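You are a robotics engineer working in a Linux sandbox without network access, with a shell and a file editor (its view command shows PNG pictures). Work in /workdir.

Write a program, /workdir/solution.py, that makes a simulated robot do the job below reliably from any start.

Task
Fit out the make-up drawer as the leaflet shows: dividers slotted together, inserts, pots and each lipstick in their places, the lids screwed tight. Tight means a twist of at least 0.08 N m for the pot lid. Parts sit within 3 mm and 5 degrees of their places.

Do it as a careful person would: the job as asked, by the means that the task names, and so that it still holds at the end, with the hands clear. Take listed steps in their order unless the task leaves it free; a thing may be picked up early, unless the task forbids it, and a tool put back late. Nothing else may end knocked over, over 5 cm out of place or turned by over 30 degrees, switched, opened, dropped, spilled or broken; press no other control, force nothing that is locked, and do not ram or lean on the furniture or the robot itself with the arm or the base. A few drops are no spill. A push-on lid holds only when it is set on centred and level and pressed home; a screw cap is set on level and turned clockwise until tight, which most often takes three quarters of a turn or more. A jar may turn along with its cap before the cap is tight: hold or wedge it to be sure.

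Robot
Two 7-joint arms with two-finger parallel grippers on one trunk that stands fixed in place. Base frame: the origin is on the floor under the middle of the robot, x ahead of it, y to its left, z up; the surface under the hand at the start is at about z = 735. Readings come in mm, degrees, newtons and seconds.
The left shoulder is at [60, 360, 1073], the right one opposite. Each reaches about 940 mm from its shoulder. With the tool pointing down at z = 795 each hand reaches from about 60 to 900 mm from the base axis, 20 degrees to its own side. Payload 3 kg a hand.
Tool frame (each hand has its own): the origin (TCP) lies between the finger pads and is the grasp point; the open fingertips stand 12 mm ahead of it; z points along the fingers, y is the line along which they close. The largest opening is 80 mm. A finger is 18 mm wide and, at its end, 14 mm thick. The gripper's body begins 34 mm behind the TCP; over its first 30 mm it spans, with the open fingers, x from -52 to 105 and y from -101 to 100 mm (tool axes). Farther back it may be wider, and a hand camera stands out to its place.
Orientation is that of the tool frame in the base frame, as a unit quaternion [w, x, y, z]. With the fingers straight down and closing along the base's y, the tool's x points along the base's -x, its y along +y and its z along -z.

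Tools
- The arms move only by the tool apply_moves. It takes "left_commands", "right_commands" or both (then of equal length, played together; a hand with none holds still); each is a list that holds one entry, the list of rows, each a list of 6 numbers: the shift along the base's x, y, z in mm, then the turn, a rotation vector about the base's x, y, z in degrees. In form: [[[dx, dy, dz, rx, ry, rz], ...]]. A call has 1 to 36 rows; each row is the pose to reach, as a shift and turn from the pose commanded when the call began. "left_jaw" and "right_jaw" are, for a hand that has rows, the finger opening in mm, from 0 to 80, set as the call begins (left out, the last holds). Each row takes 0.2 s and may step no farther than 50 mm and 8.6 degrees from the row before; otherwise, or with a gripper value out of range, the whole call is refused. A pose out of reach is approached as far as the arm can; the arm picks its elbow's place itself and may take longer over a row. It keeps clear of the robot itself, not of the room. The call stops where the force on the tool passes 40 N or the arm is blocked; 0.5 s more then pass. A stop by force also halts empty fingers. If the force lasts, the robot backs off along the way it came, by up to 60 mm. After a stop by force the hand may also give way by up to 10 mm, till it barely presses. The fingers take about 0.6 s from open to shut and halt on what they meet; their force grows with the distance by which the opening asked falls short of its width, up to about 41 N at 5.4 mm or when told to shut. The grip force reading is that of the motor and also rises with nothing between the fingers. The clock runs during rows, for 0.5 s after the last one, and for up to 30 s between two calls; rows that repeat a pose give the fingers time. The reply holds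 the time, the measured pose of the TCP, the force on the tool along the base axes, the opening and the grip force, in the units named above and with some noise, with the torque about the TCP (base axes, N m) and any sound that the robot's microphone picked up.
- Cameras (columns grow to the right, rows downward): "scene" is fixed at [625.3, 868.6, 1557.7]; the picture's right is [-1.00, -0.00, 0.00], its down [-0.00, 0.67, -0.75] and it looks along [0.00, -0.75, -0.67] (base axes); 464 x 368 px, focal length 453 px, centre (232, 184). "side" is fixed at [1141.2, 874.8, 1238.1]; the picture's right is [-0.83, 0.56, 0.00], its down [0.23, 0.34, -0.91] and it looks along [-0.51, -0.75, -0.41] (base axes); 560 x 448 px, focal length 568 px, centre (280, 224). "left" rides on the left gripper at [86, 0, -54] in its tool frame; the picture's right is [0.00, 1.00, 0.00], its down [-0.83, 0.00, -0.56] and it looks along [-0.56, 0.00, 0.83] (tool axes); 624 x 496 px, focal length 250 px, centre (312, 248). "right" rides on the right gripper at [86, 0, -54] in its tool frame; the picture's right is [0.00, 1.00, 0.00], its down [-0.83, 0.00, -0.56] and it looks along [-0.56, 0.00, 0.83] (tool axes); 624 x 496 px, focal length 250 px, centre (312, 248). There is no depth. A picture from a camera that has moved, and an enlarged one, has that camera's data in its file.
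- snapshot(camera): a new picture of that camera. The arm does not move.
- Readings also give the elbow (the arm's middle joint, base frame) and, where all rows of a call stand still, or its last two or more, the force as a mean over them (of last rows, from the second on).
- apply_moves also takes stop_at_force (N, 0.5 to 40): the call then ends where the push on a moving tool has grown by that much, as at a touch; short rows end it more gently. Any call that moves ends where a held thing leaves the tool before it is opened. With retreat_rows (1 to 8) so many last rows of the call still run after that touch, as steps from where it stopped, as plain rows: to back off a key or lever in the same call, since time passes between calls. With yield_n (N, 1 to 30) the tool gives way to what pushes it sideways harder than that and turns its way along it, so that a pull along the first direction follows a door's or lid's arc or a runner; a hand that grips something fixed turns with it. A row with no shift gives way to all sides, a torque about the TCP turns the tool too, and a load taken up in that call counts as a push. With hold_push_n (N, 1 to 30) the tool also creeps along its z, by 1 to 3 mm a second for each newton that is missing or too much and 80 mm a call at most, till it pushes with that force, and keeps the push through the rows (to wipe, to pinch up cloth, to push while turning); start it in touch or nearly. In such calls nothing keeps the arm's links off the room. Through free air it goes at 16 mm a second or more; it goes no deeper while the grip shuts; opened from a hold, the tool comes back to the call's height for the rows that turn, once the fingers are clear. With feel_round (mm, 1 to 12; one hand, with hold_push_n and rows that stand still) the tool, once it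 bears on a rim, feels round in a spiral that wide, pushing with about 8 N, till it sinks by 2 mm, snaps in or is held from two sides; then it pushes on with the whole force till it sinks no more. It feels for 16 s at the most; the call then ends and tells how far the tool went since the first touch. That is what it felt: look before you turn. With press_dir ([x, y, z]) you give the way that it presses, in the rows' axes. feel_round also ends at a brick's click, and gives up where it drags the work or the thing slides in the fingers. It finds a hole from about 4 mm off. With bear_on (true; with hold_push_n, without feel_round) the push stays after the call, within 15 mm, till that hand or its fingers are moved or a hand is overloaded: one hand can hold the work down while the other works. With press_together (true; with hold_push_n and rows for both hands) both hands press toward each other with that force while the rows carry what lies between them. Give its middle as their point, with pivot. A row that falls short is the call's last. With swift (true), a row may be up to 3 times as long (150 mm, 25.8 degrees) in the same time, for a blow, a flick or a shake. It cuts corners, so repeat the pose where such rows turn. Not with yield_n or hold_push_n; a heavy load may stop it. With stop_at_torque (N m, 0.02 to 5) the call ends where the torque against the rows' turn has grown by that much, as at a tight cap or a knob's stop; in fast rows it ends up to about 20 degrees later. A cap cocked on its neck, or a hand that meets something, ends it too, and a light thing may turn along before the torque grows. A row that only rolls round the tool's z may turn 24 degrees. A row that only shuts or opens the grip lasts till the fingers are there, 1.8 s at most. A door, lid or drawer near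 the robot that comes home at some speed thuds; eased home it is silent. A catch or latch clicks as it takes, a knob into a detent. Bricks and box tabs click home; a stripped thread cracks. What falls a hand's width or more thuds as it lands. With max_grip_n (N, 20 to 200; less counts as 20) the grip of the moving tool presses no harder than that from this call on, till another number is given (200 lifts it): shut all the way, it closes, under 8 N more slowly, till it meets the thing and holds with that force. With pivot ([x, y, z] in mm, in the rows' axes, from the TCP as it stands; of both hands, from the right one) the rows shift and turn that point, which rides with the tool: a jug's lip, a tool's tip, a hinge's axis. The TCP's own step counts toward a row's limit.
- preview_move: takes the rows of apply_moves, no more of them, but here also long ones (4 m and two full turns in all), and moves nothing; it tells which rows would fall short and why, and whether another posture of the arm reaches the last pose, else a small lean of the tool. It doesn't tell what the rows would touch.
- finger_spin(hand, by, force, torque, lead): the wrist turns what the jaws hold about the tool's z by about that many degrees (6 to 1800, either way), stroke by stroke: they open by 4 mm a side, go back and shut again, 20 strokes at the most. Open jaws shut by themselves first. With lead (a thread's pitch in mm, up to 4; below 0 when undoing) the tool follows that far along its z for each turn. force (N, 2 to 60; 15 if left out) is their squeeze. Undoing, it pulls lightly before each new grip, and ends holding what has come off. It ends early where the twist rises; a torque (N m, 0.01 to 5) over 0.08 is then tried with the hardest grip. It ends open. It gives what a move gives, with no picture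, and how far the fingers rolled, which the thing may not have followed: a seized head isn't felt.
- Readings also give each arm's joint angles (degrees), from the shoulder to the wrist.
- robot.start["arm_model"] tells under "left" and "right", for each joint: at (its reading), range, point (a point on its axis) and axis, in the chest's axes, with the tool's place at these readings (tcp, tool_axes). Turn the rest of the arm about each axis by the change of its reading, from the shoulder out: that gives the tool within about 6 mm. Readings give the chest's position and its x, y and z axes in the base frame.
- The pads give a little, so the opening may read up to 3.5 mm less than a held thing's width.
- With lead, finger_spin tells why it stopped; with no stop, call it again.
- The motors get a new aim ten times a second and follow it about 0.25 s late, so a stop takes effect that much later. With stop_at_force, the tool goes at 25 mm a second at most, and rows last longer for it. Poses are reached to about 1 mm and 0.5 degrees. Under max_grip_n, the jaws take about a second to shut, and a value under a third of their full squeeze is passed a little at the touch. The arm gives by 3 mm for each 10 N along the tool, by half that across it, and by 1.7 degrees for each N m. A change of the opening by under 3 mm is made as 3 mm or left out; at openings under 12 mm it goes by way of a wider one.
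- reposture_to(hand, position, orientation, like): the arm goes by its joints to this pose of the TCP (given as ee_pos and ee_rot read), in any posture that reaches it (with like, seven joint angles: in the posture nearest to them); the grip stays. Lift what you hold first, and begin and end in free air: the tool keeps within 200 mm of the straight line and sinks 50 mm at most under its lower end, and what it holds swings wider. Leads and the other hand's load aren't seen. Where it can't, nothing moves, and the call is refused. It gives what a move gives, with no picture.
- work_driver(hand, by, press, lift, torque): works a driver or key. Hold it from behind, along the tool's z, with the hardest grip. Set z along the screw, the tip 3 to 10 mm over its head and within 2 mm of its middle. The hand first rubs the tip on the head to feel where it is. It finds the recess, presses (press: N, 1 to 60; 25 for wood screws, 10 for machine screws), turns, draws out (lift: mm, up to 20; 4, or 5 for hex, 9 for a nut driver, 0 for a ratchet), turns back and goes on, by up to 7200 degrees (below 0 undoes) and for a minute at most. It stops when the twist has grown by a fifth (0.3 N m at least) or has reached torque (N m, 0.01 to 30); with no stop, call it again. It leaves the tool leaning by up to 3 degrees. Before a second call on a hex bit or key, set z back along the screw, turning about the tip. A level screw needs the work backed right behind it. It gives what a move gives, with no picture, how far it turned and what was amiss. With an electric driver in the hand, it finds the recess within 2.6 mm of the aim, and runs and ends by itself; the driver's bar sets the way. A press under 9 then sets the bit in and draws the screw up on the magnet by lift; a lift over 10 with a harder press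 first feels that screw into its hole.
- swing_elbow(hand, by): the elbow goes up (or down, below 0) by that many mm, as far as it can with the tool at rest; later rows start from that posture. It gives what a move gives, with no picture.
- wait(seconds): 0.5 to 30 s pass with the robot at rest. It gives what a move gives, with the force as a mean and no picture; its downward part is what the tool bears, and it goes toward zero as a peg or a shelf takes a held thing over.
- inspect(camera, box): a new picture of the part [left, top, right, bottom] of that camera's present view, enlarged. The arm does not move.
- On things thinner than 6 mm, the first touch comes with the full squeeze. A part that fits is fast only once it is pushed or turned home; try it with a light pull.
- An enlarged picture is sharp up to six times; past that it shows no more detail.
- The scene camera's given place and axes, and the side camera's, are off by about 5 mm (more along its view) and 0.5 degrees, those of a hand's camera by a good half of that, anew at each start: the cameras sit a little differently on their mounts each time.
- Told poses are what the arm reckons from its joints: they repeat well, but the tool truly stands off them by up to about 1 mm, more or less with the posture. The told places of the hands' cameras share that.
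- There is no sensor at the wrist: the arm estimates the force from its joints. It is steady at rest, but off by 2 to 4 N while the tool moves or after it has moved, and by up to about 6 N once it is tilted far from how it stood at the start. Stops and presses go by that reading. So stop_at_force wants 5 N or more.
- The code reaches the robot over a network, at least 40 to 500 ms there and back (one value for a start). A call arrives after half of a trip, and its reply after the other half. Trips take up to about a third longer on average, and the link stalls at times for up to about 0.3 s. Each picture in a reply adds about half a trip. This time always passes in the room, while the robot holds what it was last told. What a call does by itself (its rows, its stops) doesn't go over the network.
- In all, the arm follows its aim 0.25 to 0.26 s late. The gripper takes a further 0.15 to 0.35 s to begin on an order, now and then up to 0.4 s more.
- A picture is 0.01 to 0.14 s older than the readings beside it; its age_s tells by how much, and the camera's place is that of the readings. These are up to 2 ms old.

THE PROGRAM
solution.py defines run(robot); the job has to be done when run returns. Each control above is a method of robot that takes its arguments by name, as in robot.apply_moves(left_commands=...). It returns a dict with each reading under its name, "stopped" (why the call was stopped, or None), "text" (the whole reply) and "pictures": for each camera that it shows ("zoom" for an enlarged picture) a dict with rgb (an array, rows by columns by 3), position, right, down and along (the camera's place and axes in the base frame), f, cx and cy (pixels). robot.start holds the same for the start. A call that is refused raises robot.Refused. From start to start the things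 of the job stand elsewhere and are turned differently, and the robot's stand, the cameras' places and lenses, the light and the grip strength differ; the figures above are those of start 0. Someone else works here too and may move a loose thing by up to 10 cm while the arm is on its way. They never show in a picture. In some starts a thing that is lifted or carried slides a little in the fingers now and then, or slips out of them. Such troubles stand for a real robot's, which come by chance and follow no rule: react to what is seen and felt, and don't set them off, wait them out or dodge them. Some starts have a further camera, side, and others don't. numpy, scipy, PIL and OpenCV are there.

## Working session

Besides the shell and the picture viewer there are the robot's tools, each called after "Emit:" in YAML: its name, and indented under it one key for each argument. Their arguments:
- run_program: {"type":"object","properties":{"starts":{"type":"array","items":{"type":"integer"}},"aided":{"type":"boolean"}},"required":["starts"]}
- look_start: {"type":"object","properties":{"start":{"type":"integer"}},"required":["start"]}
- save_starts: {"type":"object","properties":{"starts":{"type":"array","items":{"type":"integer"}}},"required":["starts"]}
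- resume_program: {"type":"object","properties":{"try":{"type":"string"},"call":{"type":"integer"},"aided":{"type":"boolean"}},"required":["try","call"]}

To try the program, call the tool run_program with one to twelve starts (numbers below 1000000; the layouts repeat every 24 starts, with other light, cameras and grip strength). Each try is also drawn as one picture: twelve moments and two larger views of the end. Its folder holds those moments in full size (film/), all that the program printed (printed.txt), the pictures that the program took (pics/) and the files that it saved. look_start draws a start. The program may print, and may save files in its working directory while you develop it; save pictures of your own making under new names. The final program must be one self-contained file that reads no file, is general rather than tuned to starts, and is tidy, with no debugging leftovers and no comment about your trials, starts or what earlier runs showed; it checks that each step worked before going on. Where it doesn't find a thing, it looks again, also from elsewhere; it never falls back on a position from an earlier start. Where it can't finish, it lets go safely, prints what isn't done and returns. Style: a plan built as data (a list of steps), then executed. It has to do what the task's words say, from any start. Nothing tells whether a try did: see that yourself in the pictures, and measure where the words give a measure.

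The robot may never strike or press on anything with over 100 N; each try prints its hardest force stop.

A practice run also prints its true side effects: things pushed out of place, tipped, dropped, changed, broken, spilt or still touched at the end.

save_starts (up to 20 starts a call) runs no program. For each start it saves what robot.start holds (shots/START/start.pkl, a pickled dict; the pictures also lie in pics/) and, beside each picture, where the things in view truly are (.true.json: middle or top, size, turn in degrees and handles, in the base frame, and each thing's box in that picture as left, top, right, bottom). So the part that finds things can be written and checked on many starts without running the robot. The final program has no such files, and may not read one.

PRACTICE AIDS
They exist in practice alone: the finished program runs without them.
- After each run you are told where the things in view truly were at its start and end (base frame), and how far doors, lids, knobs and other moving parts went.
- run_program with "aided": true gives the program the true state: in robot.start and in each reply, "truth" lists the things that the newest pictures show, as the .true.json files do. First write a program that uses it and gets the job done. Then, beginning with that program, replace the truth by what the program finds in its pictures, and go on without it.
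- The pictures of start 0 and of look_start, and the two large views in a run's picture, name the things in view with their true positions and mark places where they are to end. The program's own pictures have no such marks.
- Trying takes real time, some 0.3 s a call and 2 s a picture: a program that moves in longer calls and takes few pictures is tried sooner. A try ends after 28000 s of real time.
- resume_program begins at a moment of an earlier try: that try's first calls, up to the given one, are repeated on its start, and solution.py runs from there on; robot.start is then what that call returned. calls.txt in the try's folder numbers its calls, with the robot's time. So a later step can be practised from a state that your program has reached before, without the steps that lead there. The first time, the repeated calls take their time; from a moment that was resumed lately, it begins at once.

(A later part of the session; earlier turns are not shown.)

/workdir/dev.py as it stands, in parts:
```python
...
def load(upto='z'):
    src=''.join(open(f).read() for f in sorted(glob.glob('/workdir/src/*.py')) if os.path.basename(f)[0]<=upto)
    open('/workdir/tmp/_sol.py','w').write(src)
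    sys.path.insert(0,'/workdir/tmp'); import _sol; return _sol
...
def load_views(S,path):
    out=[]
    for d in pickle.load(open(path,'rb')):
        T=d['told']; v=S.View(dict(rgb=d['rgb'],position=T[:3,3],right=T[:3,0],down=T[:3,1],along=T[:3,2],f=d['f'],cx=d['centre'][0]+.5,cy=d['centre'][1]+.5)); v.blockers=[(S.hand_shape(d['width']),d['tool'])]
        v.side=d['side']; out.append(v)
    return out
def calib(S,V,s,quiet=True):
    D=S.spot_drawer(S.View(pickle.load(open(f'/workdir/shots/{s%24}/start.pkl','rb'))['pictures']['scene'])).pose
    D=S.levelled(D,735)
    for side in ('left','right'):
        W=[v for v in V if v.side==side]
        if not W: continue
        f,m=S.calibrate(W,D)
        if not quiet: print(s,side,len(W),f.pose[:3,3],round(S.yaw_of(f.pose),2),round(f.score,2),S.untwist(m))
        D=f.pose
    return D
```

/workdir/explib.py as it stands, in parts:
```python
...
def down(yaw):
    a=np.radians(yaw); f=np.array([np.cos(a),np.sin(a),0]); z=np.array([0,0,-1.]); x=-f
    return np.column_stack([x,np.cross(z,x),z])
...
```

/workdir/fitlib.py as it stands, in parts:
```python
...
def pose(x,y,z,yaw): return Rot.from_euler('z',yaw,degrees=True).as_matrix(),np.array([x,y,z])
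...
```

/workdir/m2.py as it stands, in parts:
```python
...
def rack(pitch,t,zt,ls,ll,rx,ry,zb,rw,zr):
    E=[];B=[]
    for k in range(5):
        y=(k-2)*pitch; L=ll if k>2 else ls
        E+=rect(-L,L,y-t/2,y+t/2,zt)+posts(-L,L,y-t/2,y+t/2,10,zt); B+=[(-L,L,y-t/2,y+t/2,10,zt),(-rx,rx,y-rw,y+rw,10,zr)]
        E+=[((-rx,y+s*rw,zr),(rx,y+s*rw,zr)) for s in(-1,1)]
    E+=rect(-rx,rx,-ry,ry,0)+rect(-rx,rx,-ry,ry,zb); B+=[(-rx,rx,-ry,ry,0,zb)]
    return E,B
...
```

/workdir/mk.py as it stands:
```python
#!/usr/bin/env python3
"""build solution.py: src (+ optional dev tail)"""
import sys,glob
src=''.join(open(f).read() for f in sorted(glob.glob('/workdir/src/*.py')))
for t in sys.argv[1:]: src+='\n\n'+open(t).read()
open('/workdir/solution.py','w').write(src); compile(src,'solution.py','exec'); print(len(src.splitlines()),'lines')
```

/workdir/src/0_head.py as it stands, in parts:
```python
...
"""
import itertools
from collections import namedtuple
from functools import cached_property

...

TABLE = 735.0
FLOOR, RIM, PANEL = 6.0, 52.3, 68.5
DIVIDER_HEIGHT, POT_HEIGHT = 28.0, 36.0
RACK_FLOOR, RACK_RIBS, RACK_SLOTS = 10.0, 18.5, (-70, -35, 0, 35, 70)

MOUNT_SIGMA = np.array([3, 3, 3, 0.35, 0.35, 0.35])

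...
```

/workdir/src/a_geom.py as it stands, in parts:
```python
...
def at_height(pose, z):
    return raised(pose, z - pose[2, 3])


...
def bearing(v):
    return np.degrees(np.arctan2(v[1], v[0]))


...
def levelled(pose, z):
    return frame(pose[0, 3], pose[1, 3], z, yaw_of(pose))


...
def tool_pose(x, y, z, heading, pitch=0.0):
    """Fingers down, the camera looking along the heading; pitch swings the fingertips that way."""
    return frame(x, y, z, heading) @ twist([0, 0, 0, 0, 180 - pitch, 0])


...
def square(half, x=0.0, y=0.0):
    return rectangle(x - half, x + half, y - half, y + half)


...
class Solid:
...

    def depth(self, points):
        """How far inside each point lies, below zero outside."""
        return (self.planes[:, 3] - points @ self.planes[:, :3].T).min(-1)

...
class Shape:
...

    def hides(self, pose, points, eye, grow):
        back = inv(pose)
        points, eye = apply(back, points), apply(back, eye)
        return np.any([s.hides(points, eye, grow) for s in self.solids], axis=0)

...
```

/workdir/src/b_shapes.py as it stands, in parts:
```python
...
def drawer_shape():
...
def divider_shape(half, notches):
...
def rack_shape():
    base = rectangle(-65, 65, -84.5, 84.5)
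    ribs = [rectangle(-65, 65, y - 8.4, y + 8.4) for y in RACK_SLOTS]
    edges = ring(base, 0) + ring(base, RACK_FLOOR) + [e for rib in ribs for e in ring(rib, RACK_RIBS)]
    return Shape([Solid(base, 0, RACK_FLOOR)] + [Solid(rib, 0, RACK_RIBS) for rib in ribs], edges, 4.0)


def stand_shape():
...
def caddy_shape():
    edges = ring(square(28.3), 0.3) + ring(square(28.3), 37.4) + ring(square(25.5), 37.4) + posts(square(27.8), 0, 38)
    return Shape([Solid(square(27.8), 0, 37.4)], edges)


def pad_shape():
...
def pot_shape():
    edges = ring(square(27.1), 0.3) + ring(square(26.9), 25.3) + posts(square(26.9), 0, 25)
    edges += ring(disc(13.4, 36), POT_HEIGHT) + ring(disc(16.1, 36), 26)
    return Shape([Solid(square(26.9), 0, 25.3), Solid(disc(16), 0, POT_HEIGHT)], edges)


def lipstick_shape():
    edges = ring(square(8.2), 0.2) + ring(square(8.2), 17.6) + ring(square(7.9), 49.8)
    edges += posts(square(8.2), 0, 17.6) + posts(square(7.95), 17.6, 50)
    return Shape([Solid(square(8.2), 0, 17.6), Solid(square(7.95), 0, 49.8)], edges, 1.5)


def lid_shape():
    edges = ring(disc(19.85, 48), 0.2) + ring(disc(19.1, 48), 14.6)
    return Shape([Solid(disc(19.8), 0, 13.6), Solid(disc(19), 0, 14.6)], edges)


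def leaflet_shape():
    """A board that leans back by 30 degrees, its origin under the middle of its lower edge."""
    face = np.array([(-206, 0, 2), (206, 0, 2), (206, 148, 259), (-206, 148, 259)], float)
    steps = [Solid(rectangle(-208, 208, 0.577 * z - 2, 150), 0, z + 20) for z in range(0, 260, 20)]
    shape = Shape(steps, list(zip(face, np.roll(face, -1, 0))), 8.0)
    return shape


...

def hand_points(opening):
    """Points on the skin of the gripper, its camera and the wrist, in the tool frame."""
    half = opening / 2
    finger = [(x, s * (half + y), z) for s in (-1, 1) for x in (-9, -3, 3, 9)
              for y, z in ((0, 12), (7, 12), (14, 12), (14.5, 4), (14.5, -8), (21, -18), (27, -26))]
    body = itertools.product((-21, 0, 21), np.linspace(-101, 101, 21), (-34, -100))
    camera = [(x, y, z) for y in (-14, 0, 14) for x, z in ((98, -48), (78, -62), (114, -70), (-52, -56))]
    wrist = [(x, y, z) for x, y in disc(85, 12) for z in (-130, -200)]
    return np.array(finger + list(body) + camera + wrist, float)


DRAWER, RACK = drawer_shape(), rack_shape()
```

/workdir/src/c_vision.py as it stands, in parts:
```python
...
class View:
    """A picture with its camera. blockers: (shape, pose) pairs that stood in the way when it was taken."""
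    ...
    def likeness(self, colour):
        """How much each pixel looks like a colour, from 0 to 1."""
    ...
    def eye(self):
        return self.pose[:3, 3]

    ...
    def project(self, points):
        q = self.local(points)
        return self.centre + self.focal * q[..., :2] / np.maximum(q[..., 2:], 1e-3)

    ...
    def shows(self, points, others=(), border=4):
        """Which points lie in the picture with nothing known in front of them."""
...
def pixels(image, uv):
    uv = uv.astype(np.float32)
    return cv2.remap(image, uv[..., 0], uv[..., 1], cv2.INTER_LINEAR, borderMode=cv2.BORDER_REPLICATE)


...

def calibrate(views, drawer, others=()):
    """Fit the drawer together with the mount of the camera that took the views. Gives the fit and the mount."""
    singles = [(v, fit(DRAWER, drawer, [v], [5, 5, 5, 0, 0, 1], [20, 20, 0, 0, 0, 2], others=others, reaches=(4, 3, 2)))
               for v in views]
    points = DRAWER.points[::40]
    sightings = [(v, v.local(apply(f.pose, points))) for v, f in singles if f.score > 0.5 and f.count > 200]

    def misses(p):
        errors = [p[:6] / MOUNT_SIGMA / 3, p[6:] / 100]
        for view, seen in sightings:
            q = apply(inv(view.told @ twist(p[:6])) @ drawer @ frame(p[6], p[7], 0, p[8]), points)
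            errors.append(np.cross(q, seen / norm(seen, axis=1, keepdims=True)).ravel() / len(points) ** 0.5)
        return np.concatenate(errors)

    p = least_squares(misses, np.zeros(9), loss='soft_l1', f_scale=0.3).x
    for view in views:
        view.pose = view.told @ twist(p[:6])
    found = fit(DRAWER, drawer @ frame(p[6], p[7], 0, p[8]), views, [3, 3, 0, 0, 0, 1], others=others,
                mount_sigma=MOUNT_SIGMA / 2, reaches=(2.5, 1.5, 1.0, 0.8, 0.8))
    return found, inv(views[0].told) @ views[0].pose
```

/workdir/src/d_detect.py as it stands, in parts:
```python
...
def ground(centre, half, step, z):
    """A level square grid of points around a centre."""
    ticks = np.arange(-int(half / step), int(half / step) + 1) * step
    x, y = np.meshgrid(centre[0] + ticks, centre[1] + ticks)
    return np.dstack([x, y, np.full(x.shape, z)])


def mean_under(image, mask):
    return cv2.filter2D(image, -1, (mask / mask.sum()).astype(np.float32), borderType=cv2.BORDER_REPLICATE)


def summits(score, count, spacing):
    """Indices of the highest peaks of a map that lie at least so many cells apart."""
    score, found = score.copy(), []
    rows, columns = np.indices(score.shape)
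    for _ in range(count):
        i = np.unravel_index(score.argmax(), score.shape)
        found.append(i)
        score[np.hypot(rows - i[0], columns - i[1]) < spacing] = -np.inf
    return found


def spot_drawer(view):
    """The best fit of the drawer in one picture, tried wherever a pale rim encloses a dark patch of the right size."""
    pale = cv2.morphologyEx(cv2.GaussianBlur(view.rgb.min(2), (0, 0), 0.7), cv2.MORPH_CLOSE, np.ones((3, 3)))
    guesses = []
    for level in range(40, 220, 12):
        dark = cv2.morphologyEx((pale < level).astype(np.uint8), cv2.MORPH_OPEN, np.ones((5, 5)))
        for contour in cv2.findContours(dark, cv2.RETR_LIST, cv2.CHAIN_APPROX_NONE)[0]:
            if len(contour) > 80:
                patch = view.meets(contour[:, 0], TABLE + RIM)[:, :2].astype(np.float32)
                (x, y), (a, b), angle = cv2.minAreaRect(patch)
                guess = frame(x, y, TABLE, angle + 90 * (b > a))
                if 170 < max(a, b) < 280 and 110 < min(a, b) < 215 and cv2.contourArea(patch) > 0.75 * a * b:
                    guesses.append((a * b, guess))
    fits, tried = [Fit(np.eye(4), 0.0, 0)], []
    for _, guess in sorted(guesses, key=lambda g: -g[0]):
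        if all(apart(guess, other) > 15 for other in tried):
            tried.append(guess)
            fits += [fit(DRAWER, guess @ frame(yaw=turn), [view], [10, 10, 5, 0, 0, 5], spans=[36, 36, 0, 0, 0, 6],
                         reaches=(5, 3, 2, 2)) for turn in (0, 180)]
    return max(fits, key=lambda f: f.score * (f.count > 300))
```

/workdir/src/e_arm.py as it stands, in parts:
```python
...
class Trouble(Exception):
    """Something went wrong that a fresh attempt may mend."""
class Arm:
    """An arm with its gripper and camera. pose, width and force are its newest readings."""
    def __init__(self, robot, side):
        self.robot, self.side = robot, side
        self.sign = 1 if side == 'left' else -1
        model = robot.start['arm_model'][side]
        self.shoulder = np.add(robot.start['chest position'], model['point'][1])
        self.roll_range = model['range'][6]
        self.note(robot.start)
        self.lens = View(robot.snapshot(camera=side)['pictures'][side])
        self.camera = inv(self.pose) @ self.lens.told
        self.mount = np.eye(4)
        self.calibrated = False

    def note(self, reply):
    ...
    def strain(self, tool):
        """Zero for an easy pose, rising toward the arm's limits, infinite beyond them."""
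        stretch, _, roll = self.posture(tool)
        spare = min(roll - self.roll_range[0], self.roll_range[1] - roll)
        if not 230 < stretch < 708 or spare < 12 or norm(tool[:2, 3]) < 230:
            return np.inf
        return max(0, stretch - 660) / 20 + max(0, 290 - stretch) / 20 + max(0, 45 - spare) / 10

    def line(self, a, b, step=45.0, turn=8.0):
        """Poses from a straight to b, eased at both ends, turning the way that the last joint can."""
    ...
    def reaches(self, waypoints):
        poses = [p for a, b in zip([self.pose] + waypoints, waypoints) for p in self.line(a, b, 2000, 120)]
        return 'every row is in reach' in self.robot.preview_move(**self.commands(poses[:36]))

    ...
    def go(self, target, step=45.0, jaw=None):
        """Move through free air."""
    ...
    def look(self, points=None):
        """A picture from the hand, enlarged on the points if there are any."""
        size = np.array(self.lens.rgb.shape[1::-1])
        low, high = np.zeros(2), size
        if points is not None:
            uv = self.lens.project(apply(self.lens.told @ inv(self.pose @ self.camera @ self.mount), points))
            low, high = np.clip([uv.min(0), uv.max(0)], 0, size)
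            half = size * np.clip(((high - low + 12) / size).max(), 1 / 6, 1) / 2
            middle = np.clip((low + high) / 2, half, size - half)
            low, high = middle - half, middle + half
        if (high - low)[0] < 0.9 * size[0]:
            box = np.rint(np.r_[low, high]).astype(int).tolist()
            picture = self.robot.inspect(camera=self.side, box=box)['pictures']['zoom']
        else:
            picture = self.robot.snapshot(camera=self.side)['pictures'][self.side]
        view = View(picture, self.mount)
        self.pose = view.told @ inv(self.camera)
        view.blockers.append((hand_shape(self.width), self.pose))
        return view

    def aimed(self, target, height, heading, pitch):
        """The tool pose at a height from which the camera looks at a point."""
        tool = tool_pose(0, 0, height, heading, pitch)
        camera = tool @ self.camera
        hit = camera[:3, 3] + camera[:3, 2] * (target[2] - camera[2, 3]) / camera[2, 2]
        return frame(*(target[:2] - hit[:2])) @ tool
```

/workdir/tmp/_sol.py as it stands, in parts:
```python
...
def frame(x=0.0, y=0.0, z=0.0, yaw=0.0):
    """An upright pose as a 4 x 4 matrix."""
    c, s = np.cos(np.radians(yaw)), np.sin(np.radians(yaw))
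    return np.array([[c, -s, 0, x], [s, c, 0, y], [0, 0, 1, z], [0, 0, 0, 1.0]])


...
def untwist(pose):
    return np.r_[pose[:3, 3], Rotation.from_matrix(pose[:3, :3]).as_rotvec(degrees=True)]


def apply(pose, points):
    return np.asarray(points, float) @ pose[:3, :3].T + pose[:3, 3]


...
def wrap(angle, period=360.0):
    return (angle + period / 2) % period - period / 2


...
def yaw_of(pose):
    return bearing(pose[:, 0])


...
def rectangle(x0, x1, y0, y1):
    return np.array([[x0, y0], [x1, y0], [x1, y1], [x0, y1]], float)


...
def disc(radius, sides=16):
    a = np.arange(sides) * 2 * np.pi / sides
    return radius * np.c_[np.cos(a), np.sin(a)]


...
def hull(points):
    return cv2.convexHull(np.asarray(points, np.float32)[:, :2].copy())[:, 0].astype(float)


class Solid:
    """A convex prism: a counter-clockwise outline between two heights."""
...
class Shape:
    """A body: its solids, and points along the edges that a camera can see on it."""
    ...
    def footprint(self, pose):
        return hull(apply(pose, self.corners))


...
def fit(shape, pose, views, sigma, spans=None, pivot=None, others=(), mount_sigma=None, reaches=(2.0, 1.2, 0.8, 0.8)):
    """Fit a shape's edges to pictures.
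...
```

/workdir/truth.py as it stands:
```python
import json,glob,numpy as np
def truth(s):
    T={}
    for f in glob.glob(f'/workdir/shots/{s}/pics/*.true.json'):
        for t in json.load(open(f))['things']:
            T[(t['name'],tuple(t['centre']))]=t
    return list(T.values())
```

```bash
cd /workdir && python3 - <<'E'
s=open('src/b_shapes.py').read()
s=s.replace('''    shape = Shape(steps, list(zip(face, np.roll(face, -1, 0))), 8.0)
    return shape
''','''    return Shape(steps, list(zip(face, np.roll(face, -1, 0))), 8.0)
''')
s=s.replace('''    face = np.array([(-206, 0, 2), (206, 0, 2), (206, 148, 259), (-206, 148, 259)], float)
    steps = [Solid(rectangle(-208, 208, 0.577 * z - 2, 150), 0, z + 20) for z in range(0, 260, 20)]
    return Shape(steps, list(zip(face, np.roll(face, -1, 0))), 8.0)
''','''    face = np.array([(-206, 0, 2), (206, 0, 2), (206, 148, 259), (-206, 148, 259)], float)
    board = Solid(rectangle(-206, 206, 0, 148), 0, 259)
    board.planes = np.vstack([board.planes, [0, -0.866, 0.5, 1]])
    return Shape([board], list(zip(face, np.roll(face, -1, 0))), 8.0)
''')
s=s[:s.index('DRAWER, RACK = ')]+'''def lattice(x, y):
    return np.array(list(itertools.product(x, y)), float)


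def blob(colour, inside, outside, heights):
    """Marks of a body that has one colour within a radius and not beyond another."""
    core = np.vstack([disc(inside * k / 3, 4 * k) for k in (1, 2, 3)])
    return [(colour, z, core, 1 / len(heights)) for z in heights] + [(colour, heights[0], disc(outside), -0.7)]


def leaflet_marks():
    marks = [('pale', 0, lattice(range(-190, 200, 20), [-16]), -0.4)]
    for z in (10, 90, 170):
        marks += [('pale', z, lattice(range(-195, 200, 15), [0.577 * z]), 1 / 3)]
        marks += [('pale', z, lattice((-225, 225), [0.577 * z]), -0.1)]
    return marks


def rack_marks():
    comb = [(x, y) for y in RACK_SLOTS for x in range(-120, 121, 12) if abs(x) < 90 or y > 0]
    around = [(x, y) for x in (-112, 112) for y in RACK_SLOTS[:3]] + list(lattice(range(-60, 61, 30), (-105, 105)))
    return [('wood', z, np.array(comb, float), 1 / 2) for z in (34, 22)] + [('wood', 34, np.array(around, float), -0.7)]


# period: the turn after which a thing looks the same, 0 if it is round.
# marks: (colour, height, points, weight), which tell it from its surroundings.
Kind = namedtuple('Kind', 'name shape period marks')
DRAWER = drawer_shape()
LEAFLET = Kind('leaflet', leaflet_shape(), 360, leaflet_marks())
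RACK = Kind('rack', rack_shape(), 360, rack_marks())
LONG = Kind('long divider', divider_shape(129.5, (-64, 0, 64)), 180, None)
SHORT = Kind('short divider', divider_shape(97.5, ()), 180, None)
CADDY = Kind('pin caddy', caddy_shape(), 90, blob('teal', 26, 44, (36, 22)))
PAD = Kind('ring pad', pad_shape(), 180, blob('purple', 25, 44, (32, 20)))
STAND = Kind('lipstick stand', stand_shape(), 360, blob('pale', 26, 44, (35, 30)))
POT = Kind('pot', pot_shape(), 90, blob('pink', 24, 43, (25, 14)))
LID = Kind('lid', lid_shape(), 0, blob('gold', 17, 27, (14,)))
LIPSTICKS = {colour: Kind(colour + ' lipstick', lipstick_shape(), 90, blob(colour, 5, 16, (46, 35, 24)))
             for colour in ('red', 'orange', 'black', 'blue')}
'''
open('src/b_shapes.py','w').write(s)
s=open('src/d_detect.py').read()
i=s.index('def mean_under'); j=s.index('def summits')
s=s[:i]+s[j:]
s+='''

def white_of(views, drawer):
    """The colour that the drawer's white rim has in a camera's pictures."""
    rim = apply(drawer, [(x, y, RIM) for x in (-132, 132) for y in range(-90, 91, 10)])
    samples = [pixels(v.rgb, v.project(rim)[None])[0][v.shows(rim)] for v in views]
    return np.median(np.vstack(samples + [[210, 210, 210]]), 0)


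def scan(kind, views, centre, half, step, yaws, count, taken=()):
    """The poses around a centre where a kind's marks match best, with their scores, keeping off the taken outlines."""
    layers, margin = [], step * int(max(abs(m[2]).max() for m in kind.marks) * 1.42 / step + 1)
    for colour, z, _, _ in kind.marks:
        grid = ground(centre, half + margin, step, TABLE + z)
        total, weights = 0, 0.2
        for view in views:
            coarse = grid[::4, ::4]
            seen = view.shows(coarse.reshape(-1, 3)).reshape(coarse.shape[:2]).repeat(4, 0).repeat(4, 1)
            weight = seen[:len(grid), :len(grid)] * np.minimum(1, 400 / norm(grid - view.eye, axis=2)) ** 2
            total, weights = total + weight * pixels(view.likeness(colour), view.project(grid)), weights + weight
        layers.append((total / weights).astype(np.float32))
    scores, pad = np.zeros((len(yaws), len(grid), len(grid)), np.float32), int(margin / step)
    for score, yaw in zip(scores, yaws):
        for layer, (_, _, points, weight) in zip(layers, kind.marks):
            kernel = np.zeros((2 * pad + 1, 2 * pad + 1), np.float32)
            columns, rows = np.rint(points @ frame(yaw=yaw)[:2, :2].T / step).astype(int).T + pad
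            np.add.at(kernel, (rows, columns), weight / len(points))
            score += cv2.filter2D(layer, -1, kernel)
    best = scores.max(0)
    for outline in taken:
        cv2.fillConvexPoly(best, np.rint((outline - grid[0, 0, :2]) / step).astype(np.int32), -1)
    best[norm(grid[..., :2] - centre[:2], axis=2) > half] = -1
    return [(frame(*grid[i][:2], TABLE, yaws[scores[:, i[0], i[1]].argmax()]), best[i])
            for i in summits(best, count, 0.7 * margin / step)]


def settle(kind, pose, views, others=()):
    """The best edge fit of an upright thing whose place is roughly known and whose turn is not."""
    middle = apply(pose, kind.shape.corners.mean(0))[None]
    views = sorted((v for v in views if v.shows(middle, others)[0]), key=lambda v: norm(v.eye - middle))[:5]
    fits = [fit(kind.shape, pose @ frame(yaw=yaw), views, [3, 3, 0, 0, 0, 5], [6, 6, 0, 0, 0, 10], others=others)
            for yaw in range(0, kind.period or 1, 18)]
    return max(fits, key=lambda f: f.score)
'''
s=s.replace('fit(DRAWER, guess','fit(DRAWER, guess')
open('src/d_detect.py','w').write(s)
s=open('dev.py').read()
s=s.replace("        D=f.pose\n","        D=f.pose; w=S.white_of(W,D)\n        for v in W: v.white=w\n")
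open('dev.py','w').write(s)
E
cat > t5.py <<'E'
from dev import *; S=load()
from truth import truth
import time,glob
for path in sys.argv[1:]:
    s=int(path.split('start')[-1].split('/')[0])
    V=load_views(S,path); D=calib(S,V,s); T=truth(s%24); c=D[:3,3]; print('== start',s)
    t0=time.time()
    taken=[S.DRAWER.footprint(D)]; others=[(S.DRAWER,D)]
    for v in V: v.blockers.append((S.DRAWER,D))
    C=S.scan(S.LEAFLET,V,c,450,8,np.arange(0,360,5),2,taken); L=C[0][0]
    f=S.fit(S.LEAFLET.shape,L,V,[10,10,0,0,0,3],[24,24,0,0,0,4],reaches=(6,4,3))
    print('leaflet',[round(float(x[1]),2) for x in C],S.untwist(np.linalg.inv(D)@L)[[0,1,5]],S.untwist(np.linalg.inv(D)@f.pose)[[0,1,5]],round(f.score,2),'%.1fs'%(time.time()-t0))
    for v in V: v.blockers.append((S.LEAFLET.shape,f.pose))
    taken.append(S.LEAFLET.shape.footprint(f.pose)); t0=time.time()
    C=S.scan(S.RACK,V,c,520,5,np.arange(0,360,5),2,taken); R=C[0][0]
    t=[t for t in T if 'divider' in t['name']]; m=np.mean([x['centre'][:2] for x in t],0)
    print('rack',[round(float(x[1]),2) for x in C],R[:2,3]-m,S.wrap(S.yaw_of(R)-t[0]['yaw']),'%.1fs'%(time.time()-t0))
    taken.append(S.hull(S.apply(R,np.c_[S.rectangle(-130,130,-85,85),np.zeros(4)])))
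    for k in [S.CADDY,S.PAD,S.STAND,S.POT,S.LID,*S.LIPSTICKS.values()]:
        n=4 if k in(S.POT,S.LID) else 1; t0=time.time()
        C=S.scan(k,V,c,540,3,[0],n+1,taken); out=''
        for P,sc in C:
            f=S.settle(k,P,V); tt=[t for t in T if t['name'].endswith(k.name) and np.linalg.norm(t['centre'][:2]-f.pose[:2,3])<20]
            out+=f' | {sc:.2f} {f.score:.2f}'+(f" e{np.linalg.norm(tt[0]['centre'][:2]-f.pose[:2,3]):.1f} {S.wrap(S.yaw_of(f.pose)-tt[0]['yaw'],k.period):.0f}" if tt else ' ?')
        print(f'{k.name:16s}',out,' %.1fs'%(time.time()-t0))
E
python3 t5.py runs/013_start{0,2,12}/survey.pkl
```

```text
== start 0
leaflet [0.74, 0.41] [-69.23 207.25  -2.78] [-64.41 212.35  -1.48] 0.66 1.8s
rack [0.84, 0.33] [-0.25 -5.  ] 2.0 1.1s
pin caddy         | 0.77 0.44 e2.6 0 | 0.20 0.20 ?  2.1s
ring pad          | 0.74 0.42 e3.7 -89 | 0.11 0.24 ?  2.4s
lipstick stand    | 0.55 0.23 ? | 0.52 0.22 ?  5.5s
pot               | 0.79 0.54 ? | 0.78 0.53 e2.0 -1 | 0.78 0.57 e2.5 0 | 0.77 0.48 e1.8 -0 | 0.19 0.22 ?  3.3s
lid               | 0.88 0.55 ? | 0.86 0.73 ? | 0.69 0.69 ? | 0.45 0.26 ? | 0.44 0.75 ?  0.7s
red lipstick      | 0.75 0.55 e3.1 -2 | 0.21 0.33 ?  1.6s
orange lipstick   | 0.76 0.66 e0.8 3 | 0.13 0.38 e16.6 14  1.7s
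black lipstick    | 0.75 0.54 e1.8 2 | 0.62 0.00 ?  1.4s
blue lipstick     | 0.77 0.66 e0.2 3 | 0.07 0.32 e15.8 -12  1.8s
== start 2
leaflet [0.61, 0.51] [-26.55 186.42  -4.16] [-24.4  186.81  -3.13] 0.62 1.6s
rack [0.9, 0.3] [-3.    0.49] 0.0 0.9s
pin caddy         | 0.77 0.60 e2.3 0 | 0.16 0.23 ?  1.8s
ring pad          | 0.85 0.63 e1.8 0 | 0.11 0.27 ?  2.6s
lipstick stand    | 0.65 0.13 ? | 0.52 0.19 ?  4.6s
pot               | 0.80 0.72 ? | 0.80 0.75 e1.1 0 | 0.70 0.75 e1.6 0 | 0.69 0.66 e1.5 -1 | 0.20 0.31 ?  3.5s
lid               | 0.72 0.76 ? | 0.72 0.76 ? | 0.62 0.77 ? | 0.57 0.70 ? | 0.52 0.22 ?  0.6s
red lipstick      | 0.72 0.61 e1.1 0 | 0.19 0.37 ?  1.6s
orange lipstick   | 0.65 0.63 e1.6 0 | 0.07 0.37 e14.8 -17  1.7s
black lipstick    | 0.69 0.70 e2.0 3 | 0.57 0.33 ?  1.4s
blue lipstick     | 0.87 0.63 e2.1 -2 | 0.25 0.32 e17.8 -12  1.4s
== start 12
leaflet [0.74, 0.42] [ -29.9  -248.78 -175.16] [ -35.46 -246.12 -174.63] 0.71 1.6s
rack [0.86, 0.33] [-7.01 -5.34] -1.0 0.9s
pin caddy         | 0.76 0.44 e2.0 0 | 0.15 0.22 ?  1.5s
ring pad          | 0.69 0.42 e1.4 0 | 0.08 0.26 ?  2.7s
lipstick stand    | 0.56 0.25 ? | 0.53 0.24 ?  6.0s
pot               | 0.80 0.57 e2.6 0 | 0.79 0.43 e2.0 -1 | 0.76 0.41 e0.9 1 | 0.76 0.56 ? | 0.22 0.25 ?  3.3s
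lid               | 0.90 0.56 ? | 0.90 0.61 ? | 0.81 0.56 ? | 0.68 0.59 ? | 0.32 0.28 ?  0.7s
red lipstick      | 0.88 0.43 e1.7 13 | 0.19 0.32 ?  1.8s
orange lipstick   | 0.79 0.47 e3.1 3 | 0.22 0.27 e18.6 37  1.8s
black lipstick    | 0.71 0.49 e1.2 -4 | 0.59 0.26 ?  1.5s
blue lipstick     | 0.83 0.55 e1.2 -2 | 0.08 0.30 ?  1.5s
```

```bash
cd /workdir && python3 - <<'E'
s=open('src/a_geom.py').read()
s=s.replace('''    def depth(self, points):
        """How far inside''','''    def moved(self, pose):
        other = copy.copy(self)
        normals = self.planes[:, :3] @ pose[:3, :3].T
        other.planes, other.corners = np.c_[normals, self.planes[:, 3] + normals @ pose[:3, 3]], apply(pose, self.corners)
        return other

    def depth(self, points):
        """How far inside''')
s=s.replace('''    def hides(self, pose, points, eye, grow):
        back''','''    def plus(self, other, pose):
        """This shape with another one set into it."""
        both = Shape(self.solids + [s.moved(pose) for s in other.solids])
        both.points = np.vstack([self.points, apply(pose, other.points)])
        both.tangents = np.vstack([self.tangents, other.tangents @ pose[:3, :3].T])
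        return both

    def hides(self, pose, points, eye, grow):
        back''')
open('src/a_geom.py','w').write(s)
s=open('src/0_head.py').read()
s=s.replace('import itertools','import copy\nimport itertools').replace('from functools import cached_property','from functools import cached_property, lru_cache')
s=s.replace("MOUNT_SIGMA =","FINGERTIP = 12.3\nMOUNT_SIGMA =")
open('src/0_head.py','w').write(s)
s=open('src/b_shapes.py').read()
s=s.replace('def hand_points(opening):','@lru_cache\ndef hand_points(opening):').replace('(-21, 0, 21), np.linspace','(-21, -7, 7, 21), np.linspace')
s=s.replace('disc(outside), -0.7)]','disc(outside), -1)]')
s=s[:s.index('# period: the turn')]+'''def stand_marks():
    bars = [(a, b) for a in (-25.5, 0, 25.5) for b in range(-24, 25, 6)]
    return [('pale', 36, np.array(bars + [(b, a) for a, b in bars]), 1.3), ('pale', 36, square(13.5), -0.4),
            ('pale', 36, disc(46), -1)]


def lipstick_marks(colour):
    return blob(colour, 5, 16, (46, 35, 24)) + [('gold', 6, disc(7, 8), 0.4)]


# period: the turn after which a thing looks the same, 0 if it is round.
# marks: (colour, height, points, weight) that tell it from its surroundings.
# hold: the width and height of the part to grip, how deep to grip it, at which headings, how far off its middle.
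Kind = namedtuple('Kind', 'name shape period marks hold', defaults=(None, None))
Hold = namedtuple('Hold', 'width top depth headings offset', defaults=(0,))
SQUARE, DIAGONAL, ANY = range(0, 360, 90), range(45, 360, 90), range(0, 360, 15)
DRAWER = Kind('drawer', drawer_shape(), 360)
LEAFLET = Kind('leaflet', leaflet_shape(), 360, leaflet_marks())
RACK = Kind('rack', rack_shape(), 360, rack_marks())
LONG = Kind('long divider', divider_shape(129.5, (-64, 0, 64)), 180, None, Hold(4, 28, 9, (0, 180)))
SHORT = Kind('short divider', divider_shape(97.5, ()), 180, None, Hold(4, 28, 9, (0, 180), 10))
CADDY = Kind('pin caddy', caddy_shape(), 90, blob('teal', 26, 44, (36, 22)), Hold(57, 38, 9, SQUARE))
PAD = Kind('ring pad', pad_shape(), 180, blob('purple', 25, 44, (32, 20)), Hold(57, 36, 11, (90, 270)))
STAND = Kind('lipstick stand', stand_shape(), 360, stand_marks(), Hold(57, 36, 9, SQUARE))
POT = Kind('pot', pot_shape(), 90, blob('pink', 24, 43, (25, 14)), Hold(33, 36, 7, DIAGONAL))
LID = Kind('lid', lid_shape(), 0, blob('gold', 17, 27, (14,)), Hold(40, 15, 6, ANY))
RED, ORANGE, BLACK, BLUE = (Kind(colour + ' lipstick', lipstick_shape(), 90, lipstick_marks(colour), Hold(16, 50, 10, SQUARE))
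                            for colour in ('red', 'orange', 'black', 'blue'))
'''
open('src/b_shapes.py','w').write(s)
s=open('src/c_vision.py').read()
s=s.replace('fit(DRAWER, ','fit(DRAWER.shape, ').replace('DRAWER.points','DRAWER.shape.points')
s=s.replace('''    singles = [(v, fit(DRAWER.shape, drawer, [v], [5, 5, 5, 0, 0, 1], [20, 20, 0, 0, 0, 2], others=others, reaches=(4, 3, 2)))
               for v in views]''','''    singles = [(v, fit(DRAWER.shape, drawer, [v], [5, 5, 5, 0, 0, 1], [20, 20, 0, 0, 0, 2], reaches=(4, 3, 2)))
               for v in views]''').replace("def calibrate(views, drawer, others=()):","def calibrate(views, drawer):").replace("[3, 3, 0, 0, 0, 1], others=others,","[3, 3, 0, 0, 0, 1],")
open('src/c_vision.py','w').write(s)
s=open('src/d_detect.py').read()
s=s.replace('fit(DRAWER, ','fit(DRAWER.shape, ')
open('src/d_detect.py','w').write(s)
s=open('src/e_arm.py').read()
s=s.replace('''        self.mount = np.eye(4)
        self.calibrated = False
''','''        self.mount, self.white = np.eye(4), 210.0
''').replace('View(picture, self.mount)','View(picture, self.mount, self.white)')
open('src/e_arm.py','w').write(s)
E
cat > src/f_scene.py <<'E'


# ---------------------------------------------------------------- what is where

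class Thing:
    """A thing on the table. It rides along with its carrier, which is an arm, another thing or nothing."""

    def __init__(self, kind, pose, carrier=None):
        self.kind, self.shape, self.carrier = kind, kind.shape, carrier
        self.pose = pose

    @property
    def pose(self):
        return self.local if self.carrier is None else self.carrier.pose @ self.local

    @pose.setter
    def pose(self, pose):
        self.local = pose if self.carrier is None else inv(self.carrier.pose) @ pose

    def hand_to(self, carrier):
        pose, self.carrier = self.pose, carrier
        self.pose = pose

    @property
    def corners(self):
        return apply(self.pose, self.shape.corners)

    @property
    def outline(self):
        return hull(self.corners)


class Scene:
    """The two arms and all that is known of the things around them."""

    def __init__(self, robot):
        self.robot = robot
        self.arms = [Arm(robot, 'left'), Arm(robot, 'right')]
        self.things = []
        self.drawer = self.leaflet = self.rack = None

    def add(self, kind, pose, carrier=None):
        self.things.append(Thing(kind, pose, carrier))
        return self.things[-1]

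    def bodies(self, *without):
        return [(t.shape, t.pose) for t in self.things if t not in without]

    # ---- moving about

    def clearance(self, points, *without):
        """How near any of the points come to the table or to a thing."""
        least = points[:, 2].min() - TABLE
        for thing in self.things:
            if thing not in without and not isinstance(thing.carrier, Arm):
                corners = thing.corners
                near = points[((points > corners.min(0) - 25) & (points < corners.max(0) + 25)).all(1)]
                if len(near):
                    least = min(least, -thing.shape.depth(thing.pose, near).max())
        return least

    def load(self, arm):
        return next((t for t in self.things if t.carrier is arm), None)

    def park(self, arm):
        spot = tool_pose(346, 525 * arm.sign, 1100, 0)
        if norm(arm.pose[:3, 3] - spot[:3, 3]) > 20:
            self.route(arm, spot)

    def travel(self, arm, target, jaw=None):
        """Take an arm to a pose, with the other one out of its way."""
        self.park(self.arms[self.arms[0] is arm])
        self.route(arm, target, jaw)

    def route(self, arm, target, jaw=None):
        """Rise, cross over at the lowest height that clears everything, and come down."""
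        held = self.load(arm)
        skin = hand_points(80 if held is None else round(arm.width))
        if held:
            skin = np.vstack([skin, apply(held.local, held.shape.corners)])
        lowest = min(apply(arm.pose, skin)[:, 2].min() - arm.pose[2, 3], apply(target, skin)[:, 2].min() - target[2, 3])
        for height in TABLE - lowest + np.array([90, 130, 180, 230, 290]):
            start, end = (at_height(p, max(p[2, 3], height)) for p in (arm.pose, target))
            swept = np.vstack([apply(p, skin) for p in arm.line(start, end, 25, 6)])
            if self.leaflet and self.clearance(swept) > 10:
                break
        if start[2, 3] > arm.pose[2, 3] + 3:
            arm.go(start)
        arm.go(end, jaw=jaw)
        if end[2, 3] > target[2, 3]:
            arm.go(target)

    def viewpoint(self, arm, target, height, turn=0.0):
        """A pose that the arm can take, at about that height and heading, to look at a point; None if there is none."""
        azimuth = bearing(target - arm.shoulder)
        for share, pitch, lift in itertools.product((1, 0.6, 0), (-12, 0, 12, 24), (0, 60)):
            tool = arm.aimed(target, height + lift, azimuth + share * turn, pitch)
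            if arm.strain(tool) < 2 and self.clearance(apply(tool, hand_points(80))) > 25 and arm.reaches([tool]):
                return tool
        return None

    def glance(self, arm, target, height, turn=0.0, points=None):
        """A list with the picture from such a viewpoint, empty if there is none."""
        self.park(self.arms[self.arms[0] is arm])
        tool = self.viewpoint(arm, target, height, turn)
        if tool is None:
            return []
        self.travel(arm, tool, 80)
        return [arm.look(points)]

    def nearest_arm(self, point):
        return min(self.arms, key=lambda arm: norm(arm.shoulder - point))

    # ---- the first survey

    def find_drawer(self):
        pictures = self.robot.start['pictures'].values()
        found = max((spot_drawer(View(p)) for p in pictures), key=lambda f: f.score)
        for x, y in itertools.product((650, 400), (0, 400, -400)):
            if found.score < 0.6:
                aim = np.array([x, y, TABLE])
                found = max([found] + [spot_drawer(v) for v in self.glance(self.nearest_arm(aim), aim, HIGH)],
                            key=lambda f: f.score)
        if found.score < 0.5:
            raise Trouble('the drawer is not to be seen')
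        self.drawer = self.add(DRAWER, levelled(found.pose, TABLE))

    def overview(self, arm):
        """Pictures from above of this arm's share of the table around the drawer."""
        aims = apply(self.drawer.pose, np.c_[disc(1, 8) * [280, 230], np.zeros(8)])
        stops = [(aim, 0) for aim in aims if self.nearest_arm(aim) is arm]
        stops += [(self.drawer.pose[:3, 3], turn) for turn in (-60, 60)]
        return [view for aim, turn in stops for view in self.glance(arm, aim, HIGH, turn)]

    def calibrate(self, arm, views):
        """Learn from pictures of the empty drawer how the hand's camera truly sits and what white looks like in it."""
        fits = [calibrate(views, self.drawer.pose @ frame(yaw=turn)) for turn in (0, 180)]
        found, mount = max(fits, key=lambda f: f[0].score)
        if found.score < 0.45:
            raise Trouble(f'the {arm.side} camera does not make out the drawer')
        self.drawer.pose, arm.mount, arm.white = found.pose, mount, white_of(views, found.pose)
        for view in views:
            view.pose, view.white = view.told @ mount, arm.white

    def survey(self):
        self.things, self.leaflet = [], None
        self.find_drawer()
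        arms = sorted(self.arms, key=lambda arm: -norm(arm.shoulder - self.drawer.pose[:3, 3]))
        shots = {arm: self.overview(arm) for arm in arms}
        for arm in arms:
            if shots[arm]:
                self.calibrate(arm, shots[arm])
        self.leaflet = self.find_leaflet(sum(shots.values(), []))
        for arm in arms[::-1]:
            for turn, height in ((-120, 170), (-60, 130), (0, 110), (40, 150), (80, 130)):
                shots[arm] += self.glance(arm, self.drawer.pose[:3, 3], TABLE + height, turn * arm.sign)
            if shots[arm]:
                self.calibrate(arm, shots[arm])
        return sum(shots.values(), [])

    def candidates(self, kind, views, centre, half, count, *without):
        """Places near a centre that look like a kind of thing and are not taken by a known one."""
        step, yaws = {'leaflet': (8, range(0, 360, 5)), 'rack': (5, range(0, 360, 5)),
                      'lipstick stand': (3, range(0, 90, 10))}.get(kind.name, (3, [0]))
        known = [t for t in self.things if t not in without and not isinstance(t.carrier, Arm)]
        big = [(t.shape, t.pose) for t in known if t in (self.drawer, self.leaflet)]
        return scan(kind, views, centre, half, step, yaws, count, [t.outline for t in known], big)

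    def find_leaflet(self, views):
        fits = [fit(LEAFLET.shape, pose, views, [10, 10, 0, 0, 0, 3], [24, 24, 0, 0, 0, 4], reaches=(6, 4, 3))
                for pose, match in self.candidates(LEAFLET, views, self.drawer.pose[:3, 3], 450, 3) if match > 0.3]
        if not fits:
            raise Trouble('the leaflet is not to be seen')
        return self.add(LEAFLET, max(fits, key=lambda f: f.score).pose)

    def find_rack(self, views):
        pose, match = self.candidates(RACK, views, self.drawer.pose[:3, 3], 520, 1)[0]
        if match < 0.45:
            raise Trouble('the rack of dividers is not to be seen')
        self.rack = self.add(RACK, pose)
        for y in RACK_SLOTS:
            self.add(LONG if y > 0 else SHORT, pose @ frame(0, y, RACK_FLOOR), self.rack)
        self.fit_rack(views, 12)

    def fit_rack(self, views, span):
        dividers = [t for t in self.things if t.carrier is self.rack]
        shape = RACK.shape
        for divider in dividers:
            shape = shape.plus(divider.shape, divider.local)
        found = fit(shape, self.rack.pose, views, [3, 3, 0, 0, 0, 2], [span, span, 0, 0, 0, span / 3],
                    others=self.bodies(self.rack, *dividers))
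        self.rack.pose = found.pose
        return found

    def find(self, kind, views, centre, half, count, *without):
        """The poses of up to so many upright things of a kind, the surest first."""
        rated = []
        for pose, match in self.candidates(kind, views, centre, half, count + 2, *without):
            if match > 0.25:
                found = settle(kind, pose, views, self.bodies(*without))
                rated.append((match * found.score, found.pose))
        return [pose for rating, pose in sorted(rated, key=lambda r: -r[0]) if rating > 0.17][:count]
E
python3 - <<'E'
s=open('/workdir/src/d_detect.py').read()
s=s.replace('count, taken=()):','count, taken, others):').replace('view.shows(coarse.reshape(-1, 3))','view.shows(coarse.reshape(-1, 3), others)')
open('/workdir/src/d_detect.py','w').write(s)
s=open('/workdir/src/0_head.py').read()
s=s.replace('TABLE = 735.0','TABLE = 735.0\nHIGH = TABLE + 315')
open('/workdir/src/0_head.py','w').write(s)
E
cat > x_survey.py <<'E'
import pickle
def run(robot):
    sc=Scene(robot)
    V=sc.survey()
    out=[dict(rgb=v.rgb,told=v.told,pose=v.pose,white=v.white,f=v.focal,centre=v.centre,tool=v.blockers[0][1],width=80) for v in V]
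    pickle.dump(dict(views=out,drawer=sc.drawer.pose,leaflet=sc.leaflet.pose),open('survey.pkl','wb'))
    print(len(V),'views',[untwist(a.mount).round(2).tolist() for a in sc.arms],sc.drawer.pose[:2,3].round(1),round(yaw_of(sc.drawer.pose),2))
E
python3 mk.py x_survey.py
```

```text
969 lines
```

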